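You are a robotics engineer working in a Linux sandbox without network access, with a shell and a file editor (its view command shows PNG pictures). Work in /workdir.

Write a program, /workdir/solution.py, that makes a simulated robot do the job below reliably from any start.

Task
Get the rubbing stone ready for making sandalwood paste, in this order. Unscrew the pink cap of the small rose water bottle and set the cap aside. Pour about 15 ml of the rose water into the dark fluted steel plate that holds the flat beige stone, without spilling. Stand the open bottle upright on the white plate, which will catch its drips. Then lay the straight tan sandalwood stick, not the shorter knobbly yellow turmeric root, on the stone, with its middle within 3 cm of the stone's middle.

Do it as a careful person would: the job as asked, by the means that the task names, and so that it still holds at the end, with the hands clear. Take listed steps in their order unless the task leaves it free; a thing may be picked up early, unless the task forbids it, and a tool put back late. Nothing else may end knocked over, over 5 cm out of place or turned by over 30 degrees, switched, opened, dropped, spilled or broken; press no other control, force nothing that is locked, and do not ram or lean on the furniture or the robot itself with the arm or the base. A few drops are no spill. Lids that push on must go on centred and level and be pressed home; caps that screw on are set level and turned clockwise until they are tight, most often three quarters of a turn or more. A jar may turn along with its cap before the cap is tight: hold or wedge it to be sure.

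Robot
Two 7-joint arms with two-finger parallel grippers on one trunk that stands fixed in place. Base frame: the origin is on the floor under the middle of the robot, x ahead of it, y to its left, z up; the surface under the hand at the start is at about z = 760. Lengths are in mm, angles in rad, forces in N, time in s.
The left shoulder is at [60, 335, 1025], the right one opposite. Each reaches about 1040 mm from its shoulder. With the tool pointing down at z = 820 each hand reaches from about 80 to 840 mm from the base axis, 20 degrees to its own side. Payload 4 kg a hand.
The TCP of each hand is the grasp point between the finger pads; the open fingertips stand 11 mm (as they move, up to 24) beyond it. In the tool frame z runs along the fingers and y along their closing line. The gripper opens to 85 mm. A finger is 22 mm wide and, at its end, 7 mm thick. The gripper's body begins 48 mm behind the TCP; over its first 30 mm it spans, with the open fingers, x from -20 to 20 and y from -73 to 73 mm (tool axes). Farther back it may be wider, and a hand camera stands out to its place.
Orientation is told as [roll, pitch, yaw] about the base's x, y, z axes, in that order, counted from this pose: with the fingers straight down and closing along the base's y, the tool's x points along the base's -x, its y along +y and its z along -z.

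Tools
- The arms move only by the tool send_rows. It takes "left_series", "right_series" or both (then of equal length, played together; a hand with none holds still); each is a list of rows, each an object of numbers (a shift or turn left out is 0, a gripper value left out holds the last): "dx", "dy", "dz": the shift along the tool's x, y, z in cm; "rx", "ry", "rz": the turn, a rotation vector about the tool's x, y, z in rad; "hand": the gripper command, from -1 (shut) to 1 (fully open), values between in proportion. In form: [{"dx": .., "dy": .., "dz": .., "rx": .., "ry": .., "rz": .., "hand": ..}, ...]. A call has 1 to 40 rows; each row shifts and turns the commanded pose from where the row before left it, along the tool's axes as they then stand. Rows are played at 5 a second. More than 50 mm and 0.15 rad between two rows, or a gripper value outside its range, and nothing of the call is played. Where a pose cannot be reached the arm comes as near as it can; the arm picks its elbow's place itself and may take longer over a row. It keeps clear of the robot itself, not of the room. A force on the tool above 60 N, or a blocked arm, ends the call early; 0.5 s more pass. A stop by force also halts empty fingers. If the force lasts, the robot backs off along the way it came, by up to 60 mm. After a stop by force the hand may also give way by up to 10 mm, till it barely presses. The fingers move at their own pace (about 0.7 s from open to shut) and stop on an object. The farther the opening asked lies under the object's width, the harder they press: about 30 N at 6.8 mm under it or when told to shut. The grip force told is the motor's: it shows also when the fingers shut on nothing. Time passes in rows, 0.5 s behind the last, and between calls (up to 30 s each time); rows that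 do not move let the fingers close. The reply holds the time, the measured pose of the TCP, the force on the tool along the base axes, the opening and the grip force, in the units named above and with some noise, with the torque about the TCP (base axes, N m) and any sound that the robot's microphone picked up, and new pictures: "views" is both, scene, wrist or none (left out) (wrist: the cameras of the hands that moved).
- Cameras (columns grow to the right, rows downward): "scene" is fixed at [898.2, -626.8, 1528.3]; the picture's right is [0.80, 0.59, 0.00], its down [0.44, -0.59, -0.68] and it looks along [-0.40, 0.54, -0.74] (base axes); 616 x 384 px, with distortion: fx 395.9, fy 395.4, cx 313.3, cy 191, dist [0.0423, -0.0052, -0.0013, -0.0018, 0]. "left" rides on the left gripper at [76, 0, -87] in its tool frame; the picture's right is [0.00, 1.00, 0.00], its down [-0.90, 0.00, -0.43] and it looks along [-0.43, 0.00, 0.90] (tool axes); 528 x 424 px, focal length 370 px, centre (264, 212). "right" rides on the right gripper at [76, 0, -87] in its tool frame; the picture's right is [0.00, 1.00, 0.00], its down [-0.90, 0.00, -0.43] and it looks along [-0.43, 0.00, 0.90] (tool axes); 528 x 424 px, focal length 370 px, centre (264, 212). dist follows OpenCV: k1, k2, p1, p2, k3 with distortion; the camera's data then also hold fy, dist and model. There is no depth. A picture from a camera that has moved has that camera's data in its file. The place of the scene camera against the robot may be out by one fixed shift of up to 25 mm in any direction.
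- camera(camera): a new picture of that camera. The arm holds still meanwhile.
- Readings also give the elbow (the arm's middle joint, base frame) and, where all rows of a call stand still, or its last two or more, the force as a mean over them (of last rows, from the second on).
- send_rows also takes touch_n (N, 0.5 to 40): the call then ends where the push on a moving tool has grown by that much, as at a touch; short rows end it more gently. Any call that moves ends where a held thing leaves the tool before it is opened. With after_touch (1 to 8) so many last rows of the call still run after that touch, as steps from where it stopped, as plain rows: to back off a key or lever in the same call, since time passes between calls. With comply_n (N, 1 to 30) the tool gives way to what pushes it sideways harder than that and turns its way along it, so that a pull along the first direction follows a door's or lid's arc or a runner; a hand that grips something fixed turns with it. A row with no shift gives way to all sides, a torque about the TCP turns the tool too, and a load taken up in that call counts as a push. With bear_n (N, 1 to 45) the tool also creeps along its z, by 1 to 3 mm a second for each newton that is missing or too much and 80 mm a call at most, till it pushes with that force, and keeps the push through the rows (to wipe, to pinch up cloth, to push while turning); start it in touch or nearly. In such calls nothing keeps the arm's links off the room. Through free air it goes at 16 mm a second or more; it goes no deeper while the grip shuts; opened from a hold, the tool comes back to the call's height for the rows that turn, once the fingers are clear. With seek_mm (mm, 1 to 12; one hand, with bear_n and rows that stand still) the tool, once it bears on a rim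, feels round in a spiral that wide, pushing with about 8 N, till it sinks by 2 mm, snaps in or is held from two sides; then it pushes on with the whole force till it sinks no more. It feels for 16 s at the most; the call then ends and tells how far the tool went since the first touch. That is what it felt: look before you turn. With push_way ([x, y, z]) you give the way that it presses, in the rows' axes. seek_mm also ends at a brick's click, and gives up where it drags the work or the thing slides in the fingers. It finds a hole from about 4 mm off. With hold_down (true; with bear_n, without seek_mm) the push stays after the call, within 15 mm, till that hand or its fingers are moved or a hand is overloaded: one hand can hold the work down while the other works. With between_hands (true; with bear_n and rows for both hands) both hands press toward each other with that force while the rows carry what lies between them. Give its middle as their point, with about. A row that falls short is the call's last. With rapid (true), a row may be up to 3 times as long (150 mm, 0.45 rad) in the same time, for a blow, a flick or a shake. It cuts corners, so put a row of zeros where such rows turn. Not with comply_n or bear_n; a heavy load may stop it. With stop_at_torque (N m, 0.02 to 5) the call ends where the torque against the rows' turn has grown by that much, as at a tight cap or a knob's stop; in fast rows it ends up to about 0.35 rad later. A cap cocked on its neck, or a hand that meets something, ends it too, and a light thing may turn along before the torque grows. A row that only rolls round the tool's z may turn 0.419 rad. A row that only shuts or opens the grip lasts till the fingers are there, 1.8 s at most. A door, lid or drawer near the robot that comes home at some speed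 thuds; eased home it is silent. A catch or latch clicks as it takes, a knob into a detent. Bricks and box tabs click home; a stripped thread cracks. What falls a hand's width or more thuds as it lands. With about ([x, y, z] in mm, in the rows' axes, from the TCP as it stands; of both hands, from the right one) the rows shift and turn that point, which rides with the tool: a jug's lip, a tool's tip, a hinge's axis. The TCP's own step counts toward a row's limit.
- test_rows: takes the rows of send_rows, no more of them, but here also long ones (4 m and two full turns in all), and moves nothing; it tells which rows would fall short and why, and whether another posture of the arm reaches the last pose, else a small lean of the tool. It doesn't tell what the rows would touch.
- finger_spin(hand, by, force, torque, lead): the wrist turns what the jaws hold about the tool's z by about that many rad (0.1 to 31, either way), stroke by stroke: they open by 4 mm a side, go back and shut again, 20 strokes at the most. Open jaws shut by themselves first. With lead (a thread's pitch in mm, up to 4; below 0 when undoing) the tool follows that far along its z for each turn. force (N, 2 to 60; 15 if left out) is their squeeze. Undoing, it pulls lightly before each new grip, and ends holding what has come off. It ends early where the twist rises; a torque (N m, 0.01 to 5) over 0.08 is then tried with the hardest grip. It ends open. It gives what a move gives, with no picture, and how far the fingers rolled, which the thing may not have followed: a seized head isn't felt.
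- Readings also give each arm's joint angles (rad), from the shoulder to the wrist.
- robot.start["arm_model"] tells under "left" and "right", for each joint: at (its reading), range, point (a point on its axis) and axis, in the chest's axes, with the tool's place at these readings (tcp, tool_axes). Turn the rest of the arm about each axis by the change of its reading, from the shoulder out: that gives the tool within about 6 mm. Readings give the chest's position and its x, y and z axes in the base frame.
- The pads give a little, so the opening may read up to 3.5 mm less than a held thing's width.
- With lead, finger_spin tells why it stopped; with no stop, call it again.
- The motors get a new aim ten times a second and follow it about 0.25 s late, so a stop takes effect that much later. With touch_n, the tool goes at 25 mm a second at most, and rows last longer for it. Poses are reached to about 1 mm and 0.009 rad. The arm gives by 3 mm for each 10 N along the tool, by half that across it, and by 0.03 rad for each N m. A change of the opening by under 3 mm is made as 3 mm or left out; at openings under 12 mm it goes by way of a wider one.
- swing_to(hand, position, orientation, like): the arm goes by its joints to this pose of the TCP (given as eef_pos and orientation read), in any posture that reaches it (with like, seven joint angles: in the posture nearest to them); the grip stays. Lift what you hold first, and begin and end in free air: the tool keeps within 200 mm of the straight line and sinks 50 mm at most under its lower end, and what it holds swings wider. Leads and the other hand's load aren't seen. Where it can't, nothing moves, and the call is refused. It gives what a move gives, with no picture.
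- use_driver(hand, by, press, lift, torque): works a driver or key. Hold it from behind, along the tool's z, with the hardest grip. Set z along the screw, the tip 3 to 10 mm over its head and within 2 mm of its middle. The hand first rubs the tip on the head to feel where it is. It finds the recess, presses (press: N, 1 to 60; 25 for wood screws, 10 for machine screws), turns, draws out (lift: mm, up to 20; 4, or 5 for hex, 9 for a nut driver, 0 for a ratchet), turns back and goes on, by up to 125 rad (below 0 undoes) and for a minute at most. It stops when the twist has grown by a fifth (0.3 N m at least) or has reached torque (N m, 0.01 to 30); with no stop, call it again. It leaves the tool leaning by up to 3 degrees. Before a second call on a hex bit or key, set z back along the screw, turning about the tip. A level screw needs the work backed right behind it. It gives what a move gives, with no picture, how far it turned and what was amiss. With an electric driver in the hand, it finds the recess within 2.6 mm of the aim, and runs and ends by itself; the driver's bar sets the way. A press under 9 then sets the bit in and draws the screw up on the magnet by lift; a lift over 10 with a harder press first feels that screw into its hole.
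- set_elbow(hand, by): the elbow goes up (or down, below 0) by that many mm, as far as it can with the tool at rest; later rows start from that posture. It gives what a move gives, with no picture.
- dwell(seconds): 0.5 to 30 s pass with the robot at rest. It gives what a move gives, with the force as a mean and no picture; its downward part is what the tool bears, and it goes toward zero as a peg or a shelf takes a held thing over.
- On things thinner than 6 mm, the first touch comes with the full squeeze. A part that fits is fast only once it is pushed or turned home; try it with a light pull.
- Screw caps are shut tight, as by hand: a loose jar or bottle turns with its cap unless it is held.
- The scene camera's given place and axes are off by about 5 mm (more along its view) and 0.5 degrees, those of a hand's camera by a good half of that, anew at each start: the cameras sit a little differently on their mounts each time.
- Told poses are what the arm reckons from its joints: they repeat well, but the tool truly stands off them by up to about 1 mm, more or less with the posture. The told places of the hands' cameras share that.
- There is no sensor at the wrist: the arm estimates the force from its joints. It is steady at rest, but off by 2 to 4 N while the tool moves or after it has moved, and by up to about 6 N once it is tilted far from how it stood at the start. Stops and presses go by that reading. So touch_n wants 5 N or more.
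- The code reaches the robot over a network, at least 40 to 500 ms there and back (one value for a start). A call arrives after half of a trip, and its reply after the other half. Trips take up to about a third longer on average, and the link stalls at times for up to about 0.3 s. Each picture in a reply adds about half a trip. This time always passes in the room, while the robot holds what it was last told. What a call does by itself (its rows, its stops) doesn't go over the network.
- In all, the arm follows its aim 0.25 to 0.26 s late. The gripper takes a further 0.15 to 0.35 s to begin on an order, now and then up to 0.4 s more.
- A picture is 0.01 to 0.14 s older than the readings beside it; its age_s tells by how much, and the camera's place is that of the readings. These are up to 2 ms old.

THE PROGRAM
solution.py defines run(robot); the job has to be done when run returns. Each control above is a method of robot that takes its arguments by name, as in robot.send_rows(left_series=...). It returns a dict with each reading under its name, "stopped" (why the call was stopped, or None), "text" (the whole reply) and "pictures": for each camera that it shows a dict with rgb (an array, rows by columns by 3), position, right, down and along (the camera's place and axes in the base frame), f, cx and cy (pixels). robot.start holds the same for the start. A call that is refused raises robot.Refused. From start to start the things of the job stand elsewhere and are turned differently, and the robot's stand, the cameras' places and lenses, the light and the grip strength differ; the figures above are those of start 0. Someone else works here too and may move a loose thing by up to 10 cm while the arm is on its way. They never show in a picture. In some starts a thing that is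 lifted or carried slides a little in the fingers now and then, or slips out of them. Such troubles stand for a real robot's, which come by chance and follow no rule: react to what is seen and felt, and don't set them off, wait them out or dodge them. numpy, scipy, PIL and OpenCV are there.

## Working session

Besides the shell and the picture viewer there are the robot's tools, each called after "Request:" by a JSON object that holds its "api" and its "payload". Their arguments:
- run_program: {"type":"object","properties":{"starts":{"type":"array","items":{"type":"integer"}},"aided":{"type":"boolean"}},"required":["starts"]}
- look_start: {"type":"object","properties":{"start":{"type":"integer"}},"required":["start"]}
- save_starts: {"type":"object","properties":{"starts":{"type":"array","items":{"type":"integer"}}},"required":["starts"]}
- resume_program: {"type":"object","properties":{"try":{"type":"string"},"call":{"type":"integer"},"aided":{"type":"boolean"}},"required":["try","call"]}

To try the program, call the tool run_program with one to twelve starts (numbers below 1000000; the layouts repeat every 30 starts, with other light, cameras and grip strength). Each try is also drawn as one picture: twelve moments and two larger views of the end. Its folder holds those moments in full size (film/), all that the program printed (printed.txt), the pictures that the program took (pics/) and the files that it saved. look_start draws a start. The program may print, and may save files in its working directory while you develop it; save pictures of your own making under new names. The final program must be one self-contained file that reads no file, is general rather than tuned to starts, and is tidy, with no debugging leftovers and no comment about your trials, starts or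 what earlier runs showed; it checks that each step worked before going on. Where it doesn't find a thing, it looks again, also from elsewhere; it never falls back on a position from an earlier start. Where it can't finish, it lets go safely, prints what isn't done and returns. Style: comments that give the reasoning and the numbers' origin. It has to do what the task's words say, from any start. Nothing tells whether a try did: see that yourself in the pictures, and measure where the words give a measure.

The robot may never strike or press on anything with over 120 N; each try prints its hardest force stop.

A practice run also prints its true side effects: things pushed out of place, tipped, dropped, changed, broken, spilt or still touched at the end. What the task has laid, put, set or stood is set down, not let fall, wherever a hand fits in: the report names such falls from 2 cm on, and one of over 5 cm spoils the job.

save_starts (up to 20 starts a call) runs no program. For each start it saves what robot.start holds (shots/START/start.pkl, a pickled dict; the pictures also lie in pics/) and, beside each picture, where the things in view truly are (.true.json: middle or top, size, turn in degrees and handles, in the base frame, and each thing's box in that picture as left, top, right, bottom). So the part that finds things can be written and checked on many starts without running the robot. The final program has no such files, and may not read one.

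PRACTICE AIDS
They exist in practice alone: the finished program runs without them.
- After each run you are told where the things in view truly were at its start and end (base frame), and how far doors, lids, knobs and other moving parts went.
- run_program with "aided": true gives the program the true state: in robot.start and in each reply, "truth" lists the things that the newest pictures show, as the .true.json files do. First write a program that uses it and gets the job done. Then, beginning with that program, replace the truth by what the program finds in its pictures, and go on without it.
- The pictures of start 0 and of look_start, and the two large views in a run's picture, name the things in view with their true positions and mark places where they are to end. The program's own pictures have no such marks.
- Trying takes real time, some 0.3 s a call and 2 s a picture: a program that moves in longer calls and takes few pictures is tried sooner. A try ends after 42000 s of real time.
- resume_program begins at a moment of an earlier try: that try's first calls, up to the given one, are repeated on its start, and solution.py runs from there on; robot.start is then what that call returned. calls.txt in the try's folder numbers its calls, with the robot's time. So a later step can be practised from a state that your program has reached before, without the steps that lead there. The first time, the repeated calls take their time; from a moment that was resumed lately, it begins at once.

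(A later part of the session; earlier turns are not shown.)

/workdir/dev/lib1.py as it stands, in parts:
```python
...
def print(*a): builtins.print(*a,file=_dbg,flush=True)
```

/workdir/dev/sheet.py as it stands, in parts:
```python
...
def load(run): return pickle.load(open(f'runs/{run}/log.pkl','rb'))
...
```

```bash
cd /workdir; cat src/c_level.py src/d_arm.py
```

```text
# ---------------------------------------------------------------- the bottle in the hand

def ring_axis(pitch):
    """The bottle's axis in the camera's frame. Flat jaws leave it free to pitch only."""
    return np.array([0.0, -np.cos(pitch), -np.sin(pitch)])


def fit_ring(view):
    """The neck ring between the jaws as (x, y, z, pitch) in the camera's frame, or None.

    The ring is some 110 pixels wide there, so its outline gives the bottle's place in the
    hand to about 1 mm and 1 degree.
    """
    mask = ndimage.binary_opening(is_pink(view.tones), iterations=1)
    mask[:, :170] = mask[:, 360:] = mask[:60] = False   # only between the jaws
    parts = [np.argwhere(blob) for blob in blobs(mask, 300)]
    if not parts:
        return None
    part = max(parts, key=lambda cells: np.ptp(cells[:, 1]) * len(cells))
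    width = np.ptp(part[:, 1]) + 1
    if width < 65:
        return None
    contrast = cv2.GaussianBlur(view.rgb[..., 0] - view.rgb[..., 1], (0, 0), 0.6)
    t = np.linspace(0, 2 * np.pi, 90, endpoint=False)[:, None]

    def outline(x):
        axis, side = ring_axis(x[3]), np.array([1.0, 0.0, 0.0])
        radial = np.cos(t) * side + np.sin(t) * np.cross(axis, side)
        # The edge is 0.9 mm thick: its top shows on the far side, its bottom on the near.
        return view.pixel(x[:3] + RING_R * radial + 0.45 * np.tanh(6 * np.sin(t)) * axis)

    def outward(uv):
        tangent = unit(np.roll(uv, -1, 0) - np.roll(uv, 1, 0))
        normal = tangent[:, ::-1] * [1, -1]
        return normal * np.sign(np.sum(normal * (uv - uv.mean(0))))

    def fall(uv, normal, span):
        return sample(contrast, uv - span * normal) - sample(contrast, uv + span * normal)

    # First guess from the near half, which water in the neck never hides.
    scale = 2 * RING_R / width
    guesses = []
    for pitch in rad(np.arange(10, 70, 6)):
        x = np.array([(part[:, 1].min() + width / 2 - view.centre[0]) * scale, 0.0,
                      view.focal[0] * scale, pitch])
        for _ in range(3):
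            x[1] += (part[:, 0].max() - outline(x)[:, 1].max()) * scale
        guesses.append(x)
    x = max(guesses, key=lambda g: fall(outline(g), outward(outline(g)), 2.5).mean())
    for reach in (6, 3, 2):
        uv = outline(x)
        normal = outward(uv)
        offsets = np.arange(-reach, reach + 0.1, 0.25)
        edge = fall(uv[:, None] + offsets[:, None] * normal[:, None], normal[:, None], 0.75)
        peak = edge.max(1)
        around = np.abs(offsets - offsets[edge.argmax(1)][:, None]) < 1.6
        weight = np.maximum(edge - 0.6 * peak[:, None], 0) * around + 1e-9
        found = uv + normal * (weight @ offsets / weight.sum(1))[:, None]
        trust = np.clip(peak / max(np.percentile(peak, 75), 1.0), 0, 1)
        trust[trust < 0.25] = 0
        fit = least_squares(lambda g: np.sum((outline(g) - found) * normal, 1) * trust, x,
                            loss="cauchy", f_scale=0.3, x_scale=[1, 1, 1, 0.02])
        x = fit.x
    return x if np.mean((np.abs(fit.fun) < 0.8) & (trust > 0)) > 0.5 else None


LEVELS = np.arange(12, 78, 0.2)   # above 78 mm the label's own border gives level lines


def level_evidence(view, ring):
    """For each of LEVELS, how well the far wall shows a water line there.

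    The label hides the line from the side, but the camera looks in over it, through the
    clear shoulder. The wall is unwrapped so that level water makes a straight row.
    """
    axis = ring_axis(ring[3])
    side = np.array([1.0, 0.0, 0.0])
    angle = rad(np.linspace(-50, 50, 51))[:, None]
    radial = WATER_R * (np.sin(angle) * side + np.cos(angle) * np.cross(axis, side))
    up = view.axes.T @ UP
    height = LEVELS[:, None] - radial @ up / (axis @ up)
    wall = sample(view.tones, view.pixel(ring[:3] + (height - RING_H)[..., None] * axis + radial))
    hidden = ndimage.binary_dilation(is_pink(wall), np.ones((21, 3)))
    # The water is bluer than the label and darker than the table, so either kind of step counts.
    step = ndimage.gaussian_filter1d(wall * [1, 2.5, 2.5], 3.0, axis=0, order=1)
    strength = np.tanh(np.linalg.norm(ndimage.gaussian_filter1d(step, 1.0, axis=1), axis=2) / 0.03)
    strength[hidden] = 0
    return strength.sum(1) / np.maximum((~hidden).sum(1), 25)


def read_level(evidence):
    """The level that two views at different tilts agree on, or None.

    Print on the label lies level in one tilt at most and scores under 0.9, water over 1.5.
    """
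    joint = np.min([ndimage.maximum_filter1d(e, 9) for e in evidence], 0) + np.mean(evidence, 0)
    if joint.max() < 1.1:
        return None
    near = np.abs(LEVELS - LEVELS[np.argmax(joint)]) < 2.5
    weights = [np.maximum(e - 0.7 * e[near].max(), 0) * near + 1e-12 for e in evidence]
    return float(np.mean([w @ LEVELS / w.sum() for w in weights]))


# ---------------------------------------------------------------- an arm

# Rest poses, clear of the table and of the other arm, each with the posture (joint angles)
# that its work starts from. The left works from above, with its upper arm well off the
# upright, where joints 1 and 3 would wind up against each other. The right works from the
# side, which needs its wrist bent the other way than at the start.
REST = {"left": ([600, 520, 1060], aim(rad(20), rad(80)), [-0.7, 0.6, -0.8, 1.1, 0.5, 1.4, -0.3]),
        "right": ([420, -400, 1080], aim(rad(60), rad(25)), [-0.5, 0.5, 0.3, 1.8, 2.1, -1.6, -0.6])}


class Arm:
    """One arm, moved through poses (position, axes) in the base frame."""

    def __init__(self, robot, name):
        self.robot, self.name = robot, name
        self.shoulder = SHOULDER[name]
        model = robot.start["arm_model"][name]
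        self.roll_sense = np.sign(np.dot(model["axis"][6], model["tool_axes"][2]))   # arms are mirrored
        self.table_tint = None
        self.camera_shift = np.zeros(3)   # correction of the told mount, in the tool frame
        self.note(robot.start)

    def note(self, reply):
        self.p = np.array(reply[self.name + "_eef_pos"], float)
        angles = reply[self.name + "_orientation"]
        self.axes = Rotation.from_euler("xyz", angles).as_matrix() @ TOOL_DOWN
        self.roll = self.roll_sense * reply[self.name + "_joint angles"][6]
        self.width = reply[self.name + "_grip_width"]
        self.stopped = reply.get("stopped")
        return reply

    def bearing(self, place):
        return azimuth_of(place - self.shoulder)

    def reaches(self, p, axes):
        return np.linalg.norm(p - WRIST * axes[:, 2] - self.shoulder) < WRIST_REACH

    def line(self, p, axes=None, step=35.0, swing=0.12, ease=False):
        """Poses on the straight way to a pose, at most step mm and swing rad apart."""
        p = np.asarray(p, float)
        spin = Rotation.from_matrix((self.axes if axes is None else axes) @ self.axes.T).as_rotvec()
        rows = max(np.linalg.norm(p - self.p) / step, np.linalg.norm(spin) / swing, 1)
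        parts = np.linspace(0, 1, int(np.ceil(rows * (np.pi / 2 if ease else 1))) + 1)[1:]
        if ease:
            parts = (1 - np.cos(np.pi * parts)) / 2
        return [(self.p + k * (p - self.p), Rotation.from_rotvec(k * spin).as_matrix() @ self.axes)
                for k in parts]

    def play(self, poses, opening=None, **options):
        """Go through the poses, five a second. True if the last one was reached."""
        for first in range(0, len(poses), 40):
            rows, (p, axes) = [], (self.p, self.axes)
            for next_p, next_axes in poses[first:first + 40]:
                shift = axes.T @ (next_p - p) / 10
                spin = Rotation.from_matrix(axes.T @ next_axes).as_rotvec()
                row = dict(zip(("dx", "dy", "dz", "rx", "ry", "rz"), map(float, np.r_[shift, spin])))
                if opening is not None:
                    row["hand"] = opening / 42.5 - 1
                rows.append(row)
                p, axes = next_p, next_axes
            self.note(self.robot.send_rows(**{self.name + "_series": rows}, **options))
            if self.stopped:
                return False
        off = Rotation.from_matrix(axes @ self.axes.T).magnitude()
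        return np.linalg.norm(self.p - p) < 12 and off < 0.08

    def move(self, p, axes=None, step=35.0, opening=None, **options):
        """A straight move. The last pose is held for a row, as the arm follows 0.25 s late."""
        poses = self.line(p, axes, step)
        return self.play(poses + poses[-1:], opening, **options)

    def go(self, p, axes=None, step=35.0, opening=None):
        """A move through free air that has to arrive."""
        if not (self.move(p, axes, step, opening) or self.move(p, axes, step, opening)):
            raise Trouble(f"the {self.name} hand cannot get to {np.round(p)}: {self.stopped}")

    def grip(self, opening):
        self.play([(self.p, self.axes)], opening)
        return self.width

    def feel_down(self, z, push, step=2.5):
        """Go down slowly toward z, till the push on the tool has grown by that much."""
        self.play(self.line(at(self.p, z), step=step), touch_n=push)

    def lower(self, z):
        """Bring what is held down until it bears, which should be with the TCP at z.

        The force is only estimated from the joints, so a touch well above z is tried again
        with a firmer push before it is believed.
        """
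        if self.p[2] > z + 18:
            self.move(at(self.p, z + 15), step=12, touch_n=8)
        for push in (5, 8):
            self.feel_down(z - 6, push)
            if self.p[2] < z + 4:
                break

    def unwind(self):
        """Roll the wrist to the middle of its range, from where any short turn is free."""
        rolls = np.linspace(0, -self.roll, int(abs(self.roll) / 0.3) + 2)[1:]
        self.play([(self.p, self.axes @ turn(UP, a)) for a in rolls])

    def park(self):
        """Go to the rest pose by the joints, which also restores the posture."""
        p, axes, posture = REST[self.name]
        angles = Rotation.from_matrix(axes @ TOOL_DOWN.T).as_euler("xyz").tolist()
        if self.p[2] < 1000:
            self.move(at(self.p, 1020))
        for nudge in ([0, 0, 0], [30, 130, 0], [-30, 60, 40]):
            try:
                self.note(self.robot.swing_to(hand=self.name, position=np.add(p, nudge).tolist(),
                                              orientation=angles, like=posture))
                return
            except self.robot.Refused:
                self.move((self.p + p) / 2 + 20 * UP)
        raise Trouble(f"the {self.name} arm cannot get to its rest pose")

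    def look(self):
        view = View(self.robot.camera(camera=self.name)["pictures"][self.name], self.table_tint)
        self.table_tint = view.table_tint
        view.eye = view.eye + self.axes @ self.camera_shift
        return view

    def look_at(self, place, height, azimuth=0.0):
        """A picture of a place from that height, as steeply from above as the arm reaches."""
        for dip in rad(np.arange(90, 44, -5)):
            eye = at(place, TABLE + height) - heading(azimuth) * height / np.tan(dip)
            pose = camera_pose(eye, azimuth, dip)
            if self.reaches(*pose):
                break
        if not self.move(*pose, opening=85):
            self.park()
            self.move(*pose, opening=85)
        return self.look()

    def search(self, what, finder, places):
        """Look at one place after another, from far enough to see 700 by 550 mm each time."""
        for place in places:
            found = finder(self.look_at(np.asarray(place, float), 490))
            if found is not None:
                self.park()
                return found
        raise Trouble(f"{what} was not found")
```

```bash
cd /workdir; cat src/e_job.py
```

```text
# ---------------------------------------------------------------- the job

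WANTED_ML = 15.0
ML_PER_MM = np.pi * WATER_R ** 2 / 1000

# The side grasp. At 64 mm the pads are on the straight part and the camera sees the water
# over the label. A dip of 14 degrees keeps the gripper's body 27 mm off the table.
GRASP_H, GRASP_DIP = 64.0, rad(14)
CARRY_H = 42.0             # clears the plates (22 mm) and small bowls, even after a slide
POUR_CLEAR = STEEL_H + 8   # as low as the rim allows: a short fall does not splash
CAP_GRIP = FINGERTIP + 3   # TCP over the cap's lower edge: the fingertips stay 3 mm clear

# Outer corners of the gripper around the bottle, and of its camera, in the tool frame.
GRIPPER = np.array([(x, side * y, z) for side in (1, -1) for xs, y, z in (
    ((-11, 11), 28, 22), ((-11, 11), 36, 0), ((-16, 16), 51, -27), ((-20, 20), 70, -70),
    ((-57,), 22, -78), ((-57,), 22, -115), ((88,), 14, -87)) for x in xs], float)
CAMERA_AXES = np.column_stack([[0, 1, 0], [-np.cos(CAMERA_TILT), 0, -np.sin(CAMERA_TILT)],
                               [-np.sin(CAMERA_TILT), 0, np.cos(CAMERA_TILT)]])

# Places to look at, which together cover the table within reach.
TABLE_PLACES = [(740, 130), (500, 70), (740, -150), (470, -170), (470, 250), (650, 380), (860, 0)]


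def tilt_leaving(level):
    """The tilt at which the bottle drains to that level (of water standing upright).

    The shoulder holds the rest back, whatever the filling was. Calibrated for this bottle
    and a hold of 3.8 s, good to about 1 ml; its shape gives nearly the same 3.4 mm a degree.
    """
    return rad(87.5 - (level - 40) / 3.4)


class Slipped(Trouble):
    """The bottle no longer sits in the jaws."""


class Job:
    def __init__(self, robot):
        self.robot = robot
        self.left, self.right = Arm(robot, "left"), Arm(robot, "right")
        self.bottle = self.steel = self.white = None   # where they were last seen
        self.spot = None                               # where the cap is to go
        self.capped = True
        self.ring = None                               # the bottle in the hand, see fit_ring
        self.ring_shift = np.zeros(3)                  # corrects that for the camera's mount
        self.full = None                               # the water's level before any pouring

    # ---- finding things

    def survey(self):
        left, right = self.left, self.right
        left.park()
        right.go([440, -260, 1120], opening=85)
        right.unwind()
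        self.white = right.search("the white plate", find_white_plate,
                                  [(470, -230), (560, -60), (620, -330), (470, 100)])
        self.steel = left.search("the steel plate", find_steel_plate, TABLE_PLACES)
        self.find_bottle()
        self.spot = self.free_spot()
        left.park()

    def standing(self, place):
        """The bottle's foot if it stands at that place."""
        return at(place, TABLE + (WHITE_FLOOR if apart(place, self.white) < 70 else 0))

    def see_bottle(self, view, near, within):
        """The standing bottle, by its cap or its bare ring. The thin ring matches less well."""
        top, least = (CAP_TOP, 0.72) if self.capped else (RING_H + 1.5, 0.6)
        foot = TABLE if near is None else near[2]
        seen = find_pink(view, foot + RING_H - 1.5, foot + top, near, within, least)
        return None if seen is None else self.standing(seen)

    def find_bottle(self):
        first = TABLE_PLACES[1] if self.bottle is None else self.bottle
        within = np.inf if self.capped else 150   # from afar the loose cap could pass for the ring
        self.bottle = self.left.search("the bottle", lambda v: self.see_bottle(v, self.bottle, within),
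                                       [first] + TABLE_PLACES)

    def free_spot(self):
        """Bare table for the cap, on the left and away from where the bottle will go."""
        for middle in ((550, 400), (480, 480), (620, 520)):
            middle = at(middle, TABLE)
            view = self.left.look_at(middle, 400)
            points, tones, seen = view.plan(TABLE, middle, 240, 4.0)
            room = 4 * ndimage.distance_transform_edt(np.pad(is_bare(tones) & seen, 1))[1:-1, 1:-1]
            good = room > 55
            for place, keep in ((self.bottle, 190), (self.station(), 200)):
                good &= np.linalg.norm(points - at(place, TABLE), axis=2) > keep
            good &= np.linalg.norm(points - at(self.left.shoulder, TABLE), axis=2) < 620
            if good.any():
                cost = np.linalg.norm(points - middle, axis=2) - 2 * np.minimum(room, 100)
                return points[good][np.argmin(cost[good])]
        raise Trouble("there is no free place for the cap")

    # ---- taking the bottle and letting it go

    def facing(self, place):
        """The azimuth from which the right hand comes at a place from the side.

        Turning the hand inward lets the wrist stay 560 mm or so from the shoulder, where
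        the elbow is neither folded shut nor down on the table.
        """
        short = max(0.0, 560 - apart(place, self.right.shoulder))
        return np.clip(self.right.bearing(place) + rad(27 + 0.23 * short), rad(30), rad(110))

    def close_in(self):
        """Bring the open jaws round the bottle, looking at each stage since it may be moved.

        Gives True once they are there, False if the bottle is elsewhere, None if unseen.
        """
        right = self.right
        for back, high, dip in ((150, 165, rad(25)), (90, 92, GRASP_DIP), (55, 15, GRASP_DIP),
                                (3, 0, GRASP_DIP)):
            azimuth = self.facing(self.bottle)
            pose = self.bottle + (GRASP_H + high) * UP - back * heading(azimuth), aim(azimuth, dip)
            if high > 50:
                right.go(*pose, opening=85)
            elif not right.move(*pose, step=10, touch_n=8):
                return False
            seen = self.see_bottle(right.look(), self.bottle, 150)
            if seen is None:
                return None if high > 100 else False
            moved, self.bottle = apart(seen, self.bottle), seen
            if moved > (25 if high > 100 else 8):
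                return False
        return True

    def back_off(self):
        """Open the right hand and draw it away from the bottle, then up over its top."""
        right = self.right
        right.grip(85)
        if right.p[2] < TABLE + BOTTLE_H + 25:
            right.move(right.p - 55 * heading(azimuth_of(right.axes[:, 2])) + 15 * UP, step=15)
        right.go(at(right.p, max(right.p[2], TABLE + 230)))

    def grasp_bottle(self):
        for _ in range(6):
            arrived = self.close_in()
            if arrived and abs(self.right.grip(0) - 2 * BOTTLE_R) < 4.5:
                return
            self.back_off()
            if arrived is None:
                self.right.park()
                self.find_bottle()
        raise Trouble("the bottle could not be grasped")

    def holds_bottle(self):
        """By its body or, after a slip, by its 22 mm neck."""
        return 15 < self.right.width < 2 * BOTTLE_R + 5

    def release_bottle(self):
        """Stand the bottle down by touch alone, however it hangs in the jaws, and let go."""
        right = self.right
        right.grip(0)
        axis = UP if self.ring is None else right.axes @ CAMERA_AXES @ ring_axis(self.ring[3])
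        if self.holds_bottle() and axis[2] < np.cos(rad(7)):
            # Righted first, and high enough to hang by its neck, it goes back where it stood.
            high, azimuth = TABLE + BOTTLE_H + 30, self.facing(self.bottle)
            if right.move(at(right.p, high), aim(azimuth, GRASP_DIP), step=20):
                right.move(at(self.bottle, high), step=20)
        self.bottle = self.standing(right.p)
        if self.holds_bottle():
            right.feel_down(self.bottle[2] + GRASP_H - 15, 6)
        self.back_off()

    def with_bottle(self, action):
        """Do something with the open bottle, which is taken anew whenever it slips."""
        for _ in range(5):
            try:
                if not self.holds_bottle():
                    self.grasp_bottle()
                self.lift()
                return action()
            except Slipped:
                print("The bottle has slipped in the jaws: standing it down and taking it anew.")
                self.release_bottle()
        raise Trouble("the bottle keeps slipping")

    # ---- the bottle in the hand

    def check_ring(self):
        """Look how the bottle sits in the jaws now. Gives the picture."""
        for _ in range(2):
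            view = self.right.look()
            ring = fit_ring(view)
            if ring is not None and abs(self.right.width - 2 * BOTTLE_R) < 5:
                # Across the picture the fit is good to 0.1 mm. If nothing moved there, the
                # old fit is kept, so that its noise in depth drops out of the level's change.
                if self.ring is None or np.hypot(*(ring - self.ring)[:2]) > 0.3:
                    self.ring = ring
                return view
        raise Slipped("the bottle is not seen between the jaws")

    def in_hand(self):
        """The bottle's foot and axes (z its own, x away from the hand) in the tool frame."""
        axis = CAMERA_AXES @ ring_axis(self.ring[3])
        side = np.array([0.0, -1.0, 0.0])
        ring = CAMERA + CAMERA_AXES @ self.ring[:3] + self.ring_shift
        return ring - RING_H * axis, np.column_stack([np.cross(side, axis), side, axis])

    def underside(self, axes):
        """How far the lowest point of gripper and bottle (straight for 84 mm) lies under the TCP."""
        foot, frame = self.in_hand()
        body = np.vstack([circle(h * UP, BOTTLE_R, 16) for h in (0, 84)]) @ frame.T + foot
        return -(np.vstack([body, GRIPPER]) @ axes[2]).min()

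    def bottle_pose(self, place, facing, clear, tilt=0.0, toward=None):
        """The tool pose with the mouth over a place and everything 'clear' above the table."""
        foot, frame = self.in_hand()
        tip = turn(heading((facing if toward is None else toward) + np.pi / 2), tilt)
        axes = tip @ turn(UP, facing) @ frame.T
        mouth = axes @ (foot + BOTTLE_H * frame[:, 2])
        return at(place - mouth, TABLE + clear + self.underside(axes)), axes

    def play_holding(self, poses):
        if not self.right.play(poses):
            if self.right.stopped or not self.holds_bottle():
                raise Slipped(self.right.stopped)
            raise Trouble("the bottle cannot be brought where it is needed")

    def carry(self, pose, rest=1):
        """Move the open bottle gently, never lower than at the two ends of the way."""
        right = self.right
        clear = min(right.p[2] - self.underside(right.axes), pose[0][2] - self.underside(pose[1]))
        poses = [(at(p, max(p[2], clear + self.underside(axes))), axes)
                 for p, axes in right.line(*pose, step=24, swing=0.08, ease=True)]
        self.play_holding(poses + [pose] * rest)

    def lift(self):
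        right = self.right
        self.check_ring()
        self.carry((at(right.p, TABLE + CARRY_H + self.underside(right.axes)), right.axes))
        self.check_ring()

    def put_down(self, foot):
        """Stand the held bottle there, upright as it sits just now. The jaws stay shut."""
        facing, floor = self.facing(foot), foot[2] - TABLE
        for clear in (CARRY_H, floor + 22):
            self.carry(self.bottle_pose(foot, facing, clear))
            self.check_ring()
        p, axes = self.bottle_pose(foot, facing, floor)
        self.carry((p + 14 * UP, axes))
        self.right.lower(p[2])

    def regrip_if_needed(self):
        """After a slide the pads near the bottle's shoulder, or the water is out of sight."""
        right = self.right
        foot, frame = self.in_hand()
        slid = -foot @ frame[:, 2] - GRASP_H
        pitched = np.arcsin(-frame[2, 2]) - GRASP_DIP
        if abs(slid) < 7 and abs(pitched) < rad(5):
            return
        print(f"The bottle has slid by {slid:.0f} mm and {np.degrees(pitched):.0f} degrees: taking it anew.")
        self.put_down(self.bottle)
        right.grip(60)
        azimuth = self.facing(self.bottle)
        right.move(self.bottle + GRASP_H * UP - 3 * heading(azimuth), aim(azimuth, GRASP_DIP), step=8)
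        right.grip(0)
        self.lift()

    # ---- the cap

    def locate_cap(self):
        """The cap's place to about 1 mm, for unscrewing it on its own axis.

        Two pictures half a turn apart have the camera's mounting error with opposite signs.
        Their mean is the place, and half their difference corrects that camera from now on.
        """
        left = self.left
        bearing = left.bearing(self.bottle)
        left.go(self.bottle + 290 * UP, aim(bearing, rad(90)), opening=55)
        seen = []
        for yaw in (-np.pi / 2, np.pi / 2):
            left.go(left.p, aim(bearing, rad(90)))
            left.go(self.bottle + 225 * UP, aim(bearing + yaw, rad(90)))
            seen.append(self.see_bottle(left.look(), self.bottle, 20))
        if seen[0] is not None and seen[1] is not None:
            self.bottle = (seen[0] + seen[1]) / 2
            left.camera_shift = left.camera_shift + left.axes.T @ (self.bottle - seen[1])
        left.go(self.bottle + 190 * UP, aim(bearing, rad(90)), opening=44)

    def holds_cap(self):
        """Across its 27 mm or, if it was picked up lying, across its 16."""
        return CAP_H - 4 < self.left.width < 2 * CAP_R + 3

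    def twist_off(self):
        """Turn the cap anticlockwise (its pitch is 3 mm) till it is free, and lift it clear."""
        left = self.left
        for _ in range(3):
            reply = left.note(self.robot.finger_spin(hand="left", by=-12, force=40, torque=1.5, lead=-3))
            if "come off" in reply["text"]:
                return left.move(left.p + 50 * UP, step=10, touch_n=12) and self.holds_cap()
        return False

    def unscrew_cap(self):
        left, right = self.left, self.right
        self.survey()
        self.grasp_bottle()
        self.locate_cap()
        for _ in range(4):
            left.move(self.bottle + (CAP_TOP - CAP_H + CAP_GRIP) * UP, step=10, touch_n=10)
            left.grip(0)
            if not (self.holds_cap() and self.twist_off()):
                left.grip(44)
                left.go(self.bottle + 190 * UP)
                left.unwind()
            right.grip(0)
            view = right.look()
            self.capped = share(view, circle(self.bottle + CAP_TOP * UP, 6), is_pink) > 0.5
            if not self.capped:
                break
        else:
            raise Trouble("the cap did not come off")
        # The bottle still stands where it was measured from above, which ties the right
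        # camera's readings of the bare ring to the right hand.
        ring = fit_ring(view)
        if ring is not None:
            in_tool = right.axes.T @ (self.bottle + RING_H * UP - right.p)
            self.ring_shift = in_tool - CAMERA - CAMERA_AXES @ ring[:3]

    def fetch_cap(self):
        """Pick up a cap that has slipped out. The right hand makes room for that."""
        left = self.left
        print("The cap is not in the fingers: looking for it.")
        places = [left.p] + TABLE_PLACES
        if self.holds_bottle():
            left.park()
            self.back_off()
            self.right.park()
        cap = left.search("the cap", find_cap, places)
        # Next to the bottle, a lean of 20 degrees keeps the gripper's body off it.
        near = apart(cap, self.bottle) < 130
        axes = aim(azimuth_of(cap - self.bottle), rad(110)) if near else aim(left.bearing(cap), rad(90))
        for back in (200, 90):
            left.go(cap + CAP_GRIP * UP - back * axes[:, 2], axes, opening=50)
            cap = find_cap(left.look(), cap)
            if cap is None:
                return
        left.move(cap + CAP_GRIP * UP, step=10, touch_n=8)
        left.grip(0)
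        left.move(self.cap_way(left.p), step=20)

    def cap_way(self, place):
        """The cap is carried low, except where the gripper has to pass over the bottle."""
        return at(place, TABLE + np.interp(apart(place, self.bottle), [115, 190], [195, 62]))

    def set_cap_aside(self):
        left = self.left
        for _ in range(4):
            if not self.holds_cap():
                self.fetch_cap()
            # On the way the wrist turns back from the end of its range, the cap staying level.
            axes = turn(UP, 0.7 * left.roll) @ left.axes
            way = [(self.cap_way(p), a) for p, a in left.line(at(self.spot, left.p[2]), axes, step=15)]
            if self.holds_cap() and left.play(way) and self.holds_cap():
                left.lower(TABLE + CAP_GRIP)
                left.grip(50)
                left.go(at(self.spot, TABLE + 130))
                if find_cap(left.look(), self.spot) is not None:
                    left.park()
                    return
        raise Trouble("the cap could not be set aside")

    # ---- pouring

    def station(self):
        """Where the level is read: short of the steel plate, with bare table behind."""
        return at(self.steel + [-215, -20, 0], TABLE)

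    def measure_level(self):
        """The height of the water in the bottle, from two readings that agree."""
        levels = []
        for attempt, tilts in enumerate(((0, 22), (28, 8), (-6, 14), (18, 0))):
            place = self.station() + attempt // 2 * np.array([-30, -40, 0])
            self.regrip_if_needed()
            evidence = []
            for tilt in tilts:
                # A second at rest lets the water settle.
                self.carry(self.bottle_pose(place, rad(70), CARRY_H, rad(tilt)), rest=6)
                view = self.check_ring()
                evidence.append(level_evidence(view, self.ring))
            level = read_level(evidence)
            if level is not None:
                for other in levels:
                    if abs(level - other) < 2:
                        return (level + other) / 2
                levels.append(level)
        if len(levels) != 1:
            raise Trouble("the water level cannot be seen")
        return levels[0]

    def watch_steel_plate(self):
        """How far the plate has moved. The left hand looks from its side, out of the way."""
        eye = at(self.steel + [-150, 210, 0], TABLE + 390)
        self.left.move(*camera_pose(eye, rad(-50), rad(58)), opening=85)
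        seen = find_steel_plate(self.left.look(), self.steel)
        if seen is None:
            seen = self.left.search("the steel plate", find_steel_plate, [self.steel] + TABLE_PLACES)
        moved, self.steel = apart(seen, self.steel), seen
        return moved

    def pour_pose(self, tilt):
        """The bottle tips mostly by a roll of the wrist, as the plate is too far for a nod.

        Facing 70 degrees off the way of the pour slopes the hand down at the bottle, which
        lifts its knuckles over the rim and lets the mouth come down to about 55 mm.
        """
        toward = self.right.bearing(self.steel) - rad(75)
        clear = np.interp(tilt, rad([55, 70]), [CARRY_H, POUR_CLEAR])
        return self.bottle_pose(self.steel, toward + rad(70), clear, tilt, toward)

    def dose(self, level, tilt):
        """Tip the bottle over the plate to that tilt and back. True if it did not slide."""
        ready = tilt_leaving(level) - rad(10)   # the water is still short of the lip
        self.watch_steel_plate()
        for _ in range(4):
            self.carry(self.pour_pose(rad(50)))
            self.check_ring()
            self.play_holding([self.pour_pose(t) for t in np.linspace(rad(50), ready, 12)])
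            if self.watch_steel_plate() < 12:
                break
        else:
            raise Trouble("the steel plate does not stay in one place")
        self.carry(self.pour_pose(ready))
        self.check_ring()
        ring = self.ring
        # One call, so that the network has no say in how long the water runs.
        tilts = np.r_[np.linspace(ready, tilt, 13), np.full(19, tilt), np.linspace(tilt, ready - rad(8), 8)]
        self.play_holding([self.pour_pose(t) for t in tilts])
        # The last drop gets time to fall while the mouth is still over the plate.
        self.carry(self.pour_pose(rad(50)), rest=6)
        self.check_ring()
        return self.ring is ring

    def pour(self):
        """Dose till the level has fallen by 15 ml, less 1.5 at most."""
        level = self.measure_level()
        self.full = self.full or level
        goal = self.full - WANTED_ML / ML_PER_MM
        tilt, doses = tilt_leaving(goal), 0
        while (poured := (self.full - level) * ML_PER_MM) < WANTED_ML - 1.5:
            if doses == 6:
                raise Trouble(f"only {poured:.0f} ml came out")
            steady = self.dose(level, tilt)
            before, level, doses = level, self.measure_level(), doses + 1
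            print(f"Tilted to {np.degrees(tilt):.1f} degrees: the level went from {before:.1f} to {level:.1f} mm.")
            if steady:   # otherwise the slide, not the tilt, may have made the dose short
                tilt += tilt_leaving(goal) - tilt_leaving(level)
        print(f"Poured {poured:.1f} ml.")

    # ---- standing the bottle on the white plate

    def white_plate_moved(self, least_arc):
        """How far the plate is from where it was thought, as seen past the held bottle."""
        seen = find_white_plate(self.check_ring(), self.white, least_arc)
        if seen is None:
            self.white = self.left.search("the white plate", find_white_plate, [self.white] + TABLE_PLACES)
            return np.inf
        moved, self.white = apart(seen, self.white), seen
        return moved

    def bring_to_white_plate(self):
        """The plate is checked on the way, from above it, and with the bottle standing on it."""
        self.left.park()
        for _ in range(5):
            facing = self.facing(self.white)
            self.carry(self.bottle_pose(self.white - 110 * heading(facing), facing, CARRY_H + 30, rad(15)))
            if self.white_plate_moved(100) > 40:
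                continue
            self.carry(self.bottle_pose(self.white, facing, CARRY_H))
            if self.white_plate_moved(60) > 25:
                continue
            foot = self.standing(self.white)
            self.put_down(foot)
            if self.white_plate_moved(60) < 25:
                self.bottle = foot
                return
            self.lift()
        raise Trouble("the bottle could not be brought onto the white plate")

    def stand_bottle(self):
        right = self.right
        for _ in range(3):
            self.with_bottle(self.bring_to_white_plate)
            self.back_off()
            facing = self.facing(self.bottle)
            right.go(self.bottle + 230 * UP - 120 * heading(facing), aim(facing, rad(25)))
            seen = self.see_bottle(right.look(), self.bottle, 45)
            right.park()
            if seen is None:
                self.find_bottle()
            if apart(self.bottle, self.white) < 45:
                return
        raise Trouble("the bottle does not stand on the white plate")

    # ---- the stick

    def stick_grasp(self, stick, azimuth, stone, shift):
        """Jaws across the stick, as steep as the arm can be both here and at the stone.

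        At the very end of its reach the hand takes the stick by its near end.
        """
        for along, dip in [(s, d) for s in (shift, -28) for d in rad(np.arange(85, 29, -5))]:
            axes = aim(azimuth, dip)
            # The pads' lowest corner (they are 22 mm wide) stays 2.5 mm above the stick's foot.
            high = 2.5 + FINGERTIP * np.sin(dip) + 11 * np.cos(dip)
            p = stick + high * UP + (along - (high - STICK_H / 2) / np.tan(dip)) * heading(azimuth)
            there = stone + p - stick + 40 * UP, aim(self.left.bearing(stone), dip)
            if all(self.left.reaches(*pose) for pose in ((p, axes), (p + 50 * UP, axes), there)):
                break
        return p, axes, dip

    def locate_stone(self):
        left = self.left
        for height in (300, 300, 360):
            view = left.look_at(self.steel, height, left.bearing(self.steel))
            plate = find_steel_plate(view, self.steel)
            stone = None if plate is None else find_stone(view, plate)
            if stone is not None:
                self.steel = plate
                return stone, view
            self.steel = left.search("the steel plate", find_steel_plate, [self.steel] + TABLE_PLACES)
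        raise Trouble("the stone was not found")

    def holds_stick(self):
        return 11 < self.left.width < 25

    def pick_stick(self, stick, azimuth, stone, shift):
        """Gives the stick's middle in the tool frame and the tool's dip, or None."""
        left = self.left
        for back in (110, 45):
            p, axes, dip = self.stick_grasp(stick, azimuth, stone, shift)
            # Fingers 31 mm apart pass the 19 mm stick and still fit in beside a bowl.
            left.go(p - back * unit(axes[:, 2] - 0.5 * UP), axes, opening=50 if back > 50 else 31)
            seen = find_stick(left.look(), stick[2], stick)
            if seen is not None:
                moved = apart(seen[0], stick)
                stick, azimuth = seen
            if back > 50 and seen is None or seen is not None and moved > 15:
                return None
        p, axes, dip = self.stick_grasp(stick, azimuth, stone, shift)
        left.move(p + 25 * UP, axes, step=15)
        left.move(p, step=5, touch_n=8)
        if left.p[2] < p[2] + 5:
            left.grip(0)
            middle = left.axes.T @ (stick - left.p) * [1, 0, 1]
            if self.holds_stick() and left.move(left.p + 45 * UP, step=12) and self.holds_stick():
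                return middle, dip
        left.grip(31)
        left.move(left.p + 60 * UP)
        return None

    def place_stick(self, middle, dip, stone):
        left = self.left
        axes = aim(left.bearing(stone), dip)
        for _ in range(3):
            p = stone - axes @ middle
            left.move(p + 30 * UP, axes, step=22)
            plate = find_steel_plate(left.look(), self.steel)
            if plate is None or apart(plate, self.steel) < 10 or not self.holds_stick():
                break
            stone, self.steel = stone + plate - self.steel, plate
        if self.holds_stick():
            left.lower(p[2])
        left.grip(36)
        left.move(left.p + 60 * UP, step=15)

    def lay_stick(self):
        """Done once the stick is seen within 18 mm, which leaves a margin to the 30 asked."""
        left = self.left
        places = TABLE_PLACES
        shifts = [0, 0, -15, 15, 0, -15, 15]   # where along the stick each try takes hold
        while True:
            stone, view = self.locate_stone()
            found = find_stick(view, stone[2], stone)
            if found is not None and apart(found[0], stone) < 18:
                print(f"The stick lies {apart(found[0], stone):.0f} mm from the stone's middle.")
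                return
            if not shifts:
                raise Trouble("the stick could not be laid on the stone")
            if found is None or apart(found[0], self.steel) > STEEL_R - 10:
                found = left.search("the sandalwood stick", lambda v: find_stick(v, TABLE), places)
                places = [found[0]] + TABLE_PLACES
            held = self.pick_stick(*found, stone, shifts.pop(0))
            if held is not None:
                self.place_stick(*held, stone)

    def let_go(self):
        """Put down whatever is still held, and take the hands away."""
        if self.holds_cap() or self.holds_stick():
            self.left.feel_down(TABLE + FINGERTIP, 6, step=5)
            self.left.grip(44)
        self.left.park()
        if self.holds_bottle():
            self.release_bottle()
        self.right.park()


def run(robot):
    job = Job(robot)
    steps = [("unscrew the cap", job.unscrew_cap),
             ("set the cap aside", job.set_cap_aside),
             ("pour 15 ml into the steel plate", lambda: job.with_bottle(job.pour)),
             ("stand the bottle on the white plate", job.stand_bottle),
             ("lay the stick on the stone", job.lay_stick)]
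    try:
        while steps:
            steps[0][1]()
            steps.pop(0)
        print("Done.")
    except (Trouble, robot.Refused) as error:
        print(f"Stopped, as {error}. Not done: " + "; ".join(name for name, _ in steps) + ".")
    try:
        job.let_go()
    except (Trouble, robot.Refused) as error:
        print(f"The hands could not be parked, as {error}.")
```

```bash
cd /workdir; cat dev/doses.py dev/trace.py dev/build.sh; ls; ls shots | head -40; ls tries 2>/dev/null | tail -15
```

```text
import glob,re,numpy as np
for f in sorted(glob.glob('runs/*/printed.txt')):
    t=open(f).read()
    d=re.findall(r'Tilted to ([\d.]+) degrees: (?:the )?level (?:went from )?([\d.]+) (?:->|to) ([\d.]+)',t)
    if d: print(f.split('/')[1],[(float(a),float(b),float(c),round((float(b)-float(c))*1.257,1)) for a,b,c in d])


# ======== development tracing (not part of the solution)
import pickle, sys, traceback
np.set_printoptions(precision=1, suppress=True, linewidth=200)
_LOG=[]; _dbg=open('dbg.txt','w'); _T=[0]
def dbg(*a): print(*a,file=_dbg,flush=True)
def _who():
    f=sys._getframe(2); names=[]
    while f:
        if isinstance(f.f_locals.get('self'),Job) and not f.f_code.co_name.startswith('_'): names.append(f.f_code.co_name)
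        f=f.f_back
    return '/'.join(names[::-1][-3:])
_note=Arm.note
def _n(self,reply):
    _T[0]=reply.get('time',0); self._r=reply; return _note(self,reply)
Arm.note=_n
_play=Arm.play
def _p(self,poses,opening=None,**o):
    ok=_play(self,poses,opening,**o); r=self._r
    extra=[l[:200] for l in r['text'].split('\n') if not l.startswith(('left_','right_','chest','time')) and l.strip() and 'joints allow' not in l]
    dbg('%6.1f'%_T[0],self.name[0],_who(),'ok' if ok else 'NO',self.p,'e',self.p-poses[-1][0],'w',self.width,'F',r[self.name+'_ft_force'],'q',np.array(r[self.name+'_joint angles']),extra or '')
    return ok
Arm.play=_p
class _Spy:
    def __init__(s,robot): s._r=robot
    def __getattr__(s,k): return getattr(s._r,k)
    def camera(s,camera):
        r=s._r.camera(camera=camera); who=_who(); _LOG.append(dict(tag=who,hand=camera,pic=r['pictures'][camera],truth=r.get('truth'),t=_T[0])); dbg('       pic',len(_LOG)-1,camera,who); return r
    def swing_to(s,**k):
        try: r=s._r.swing_to(**k)
        except Exception as e: dbg('       SWING REFUSED',k['hand'],e); raise
        dbg('%6.1f'%r['time'],k['hand'][0],'swing',np.array(r[k['hand']+'_eef_pos']),'q',np.array(r[k['hand']+'_joint angles']),r.get('stopped') or ''); return r
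    def finger_spin(s,**k):
        r=s._r.finger_spin(**k); dbg('       spin',r['text'].split('\n')[-3:]); return r
def _wrap(name):
    f=globals()[name]
    def g(*a,**k):
        r=f(*a,**k); dbg('         ',name,'->',(r*[1,1,1,57.3] if name=='fit_ring' and r is not None else r)); return r
    globals()[name]=g
for _k in ('find_pink','find_white_plate','find_steel_plate','find_stone','find_stick','fit_ring','read_level'): _wrap(_k)
_run=run
def run(robot):
    try: _run(_Spy(robot))
    except Exception: traceback.print_exc(file=sys.stdout)
    finally: pickle.dump(_LOG,open('log.pkl','wb'))
#!/bin/bash
# usage: build.sh [extra dev files...]; no args = the plain solution
cd /workdir; cat src/a_head.py src/b_see.py src/c_level.py src/d_arm.py src/e_job.py "$@" > solution.py; python3 -m py_compile solution.py && wc -l solution.py
__pycache__
dev
pics
runs
shots
solution.py
src
src_v1
start0
view
0
1
10
11
12
13
14
15
16
17
18
19
2
3
4
5
6
7
8
9
```

```bash
cd /workdir; cat dev/seq.py; python - <<'E'
import pickle,glob,numpy as np
from scipy.spatial.transform import Rotation as R
for f in sorted(glob.glob('shots/*/start.pkl'))[:20]:
    s=pickle.load(open(f,'rb'))
    o=[]
    for h in('left','right'):
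        ax=R.from_euler('xyz',s[h+'_orientation']).as_matrix()@np.diag([-1,1,-1.])
        p=s['pictures'][h]
        o.append((np.round(ax.T@(np.array(p['position'])-s[h+'_eef_pos']),1),np.round(ax.T@np.array(p['along']),3),round(p['f'],1)))
    print(f,o)
E
```

```text
import sys,re,glob
for d in sorted(sum([glob.glob(f'runs/{a}*') for a in sys.argv[1:]],[])):
    t=open(d+'/dbg.txt').read()
    def seq(name):
        out=[]
        for m in re.finditer(name+r' -> (None|[\(a-z]*\[\s*(-?[\d.]+),?\s+(-?[\d.]+))',t):
            out.append('-' if m[1]=='None' else f'{float(m[2]):.0f},{float(m[3]):.0f}')
        return ' '.join(out)
    print(d.split('/')[1]); 
    for n in ('find_pink','find_white_plate','find_steel_plate','find_stick'): print('   ',n[5:10],seq(n))
    for l in t.split('\n'):
        if 'REFUSED' in l or (' NO ' in l and 'by as much as was asked' not in l) or 'heard' in l: print('    !',l[:100],l[l.find("['"):][:150])
shots/0/start.pkl [(array([ 75.6,  -0.4, -87.1]), array([-0.43 ,  0.002,  0.903]), 370.0), (array([ 75.6,   0.7, -86.2]), array([-0.43 ,  0.   ,  0.903]), 370.0)]
shots/1/start.pkl [(array([ 75.7,  -0.3, -86.8]), array([-0.432,  0.   ,  0.902]), 370.0), (array([ 76.2,   0.9, -86. ]), array([-0.431, -0.   ,  0.902]), 370.0)]
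shots/10/start.pkl [(array([ 75.5,   1.1, -86.7]), array([-0.43 , -0.001,  0.903]), 370.0), (array([ 77.5,   1. , -85.6]), array([-0.431, -0.001,  0.902]), 370.0)]
shots/11/start.pkl [(array([ 75.7,  -0.7, -86.6]), array([-0.429, -0.001,  0.903]), 370.0), (array([ 75.2,   0.1, -85.8]), array([-0.43 , -0.   ,  0.903]), 370.0)]
shots/12/start.pkl [(array([ 75.5,   0.1, -86.7]), array([-0.431, -0.   ,  0.903]), 370.0), (array([ 76.2,   0.7, -85.9]), array([-0.429,  0.   ,  0.903]), 370.0)]
shots/13/start.pkl [(array([ 75.5,  -0.5, -87. ]), array([-0.43 , -0.002,  0.903]), 370.0), (array([ 75.2,   0.7, -85.6]), array([-0.431, -0.002,  0.902]), 370.0)]
shots/14/start.pkl [(array([ 76. ,  -0.5, -86.8]), array([-0.43 ,  0.   ,  0.903]), 370.0), (array([ 75.6,   0.5, -86.1]), array([-0.429, -0.   ,  0.903]), 370.0)]
shots/15/start.pkl [(array([ 77.2,   0.2, -86.7]), array([-0.43 , -0.   ,  0.903]), 370.0), (array([ 77. ,  -0.7, -85.8]), array([-0.43 ,  0.001,  0.903]), 370.0)]
shots/16/start.pkl [(array([ 75.6,  -0.3, -86.5]), array([-0.431,  0.   ,  0.902]), 370.0), (array([ 75.7,   0.7, -86. ]), array([-0.43 , -0.   ,  0.903]), 370.0)]
shots/17/start.pkl [(array([ 75.5,  -0.5, -87.2]), array([-0.429,  0.001,  0.903]), 370.0), (array([ 75.6,   0.7, -85.7]), array([-0.43 ,  0.001,  0.903]), 370.0)]
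shots/18/start.pkl [(array([ 75.7,   0.4, -86.7]), array([-0.431,  0.001,  0.902]), 370.0), (array([ 76.5,   1.2, -85.8]), array([-0.431,  0.   ,  0.902]), 370.0)]
shots/19/start.pkl [(array([ 76.9,   1.1, -86.7]), array([-0.43 ,  0.   ,  0.903]), 370.0), (array([ 77.8,  -0.3, -85.6]), array([-0.431,  0.001,  0.902]), 370.0)]
shots/2/start.pkl [(array([ 77.1,  -0.5, -86.3]), array([-0.431, -0.   ,  0.902]), 370.0), (array([ 75.7,  -1. , -85.6]), array([-0.43 , -0.   ,  0.903]), 370.0)]
shots/3/start.pkl [(array([ 75.3,  -0.1, -86.6]), array([-0.431, -0.   ,  0.902]), 370.0), (array([ 75.9,   0.8, -85.8]), array([-0.431, -0.001,  0.902]), 370.0)]
shots/4/start.pkl [(array([ 77.1,  -0.8, -86.6]), array([-0.43 ,  0.001,  0.903]), 370.0), (array([ 76. ,  -1. , -85.6]), array([-0.43 ,  0.001,  0.903]), 370.0)]
shots/5/start.pkl [(array([ 77. ,   0.7, -86.7]), array([-0.43 , -0.   ,  0.903]), 370.0), (array([ 76.8,  -0.5, -85.7]), array([-0.43 ,  0.   ,  0.903]), 370.0)]
shots/6/start.pkl [(array([ 77.5,   0.2, -86.9]), array([-0.429, -0.   ,  0.903]), 370.0), (array([ 76.4,  -0.9, -85.7]), array([-0.43 ,  0.   ,  0.903]), 370.0)]
shots/7/start.pkl [(array([ 75.8,   0.2, -86.6]), array([-0.43 , -0.002,  0.903]), 370.0), (array([ 76.3,   0.8, -86. ]), array([-0.431, -0.002,  0.902]), 370.0)]
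shots/8/start.pkl [(array([ 77. ,  -0.1, -86.7]), array([-0.432,  0.   ,  0.902]), 370.0), (array([ 76.3,  -1. , -86. ]), array([-0.432,  0.001,  0.902]), 370.0)]
shots/9/start.pkl [(array([ 75.3,   0.2, -86.7]), array([-0.431, -0.001,  0.902]), 370.0), (array([ 76.8,   0.9, -85.5]), array([-0.43 ,  0.   ,  0.903]), 370.0)]
```

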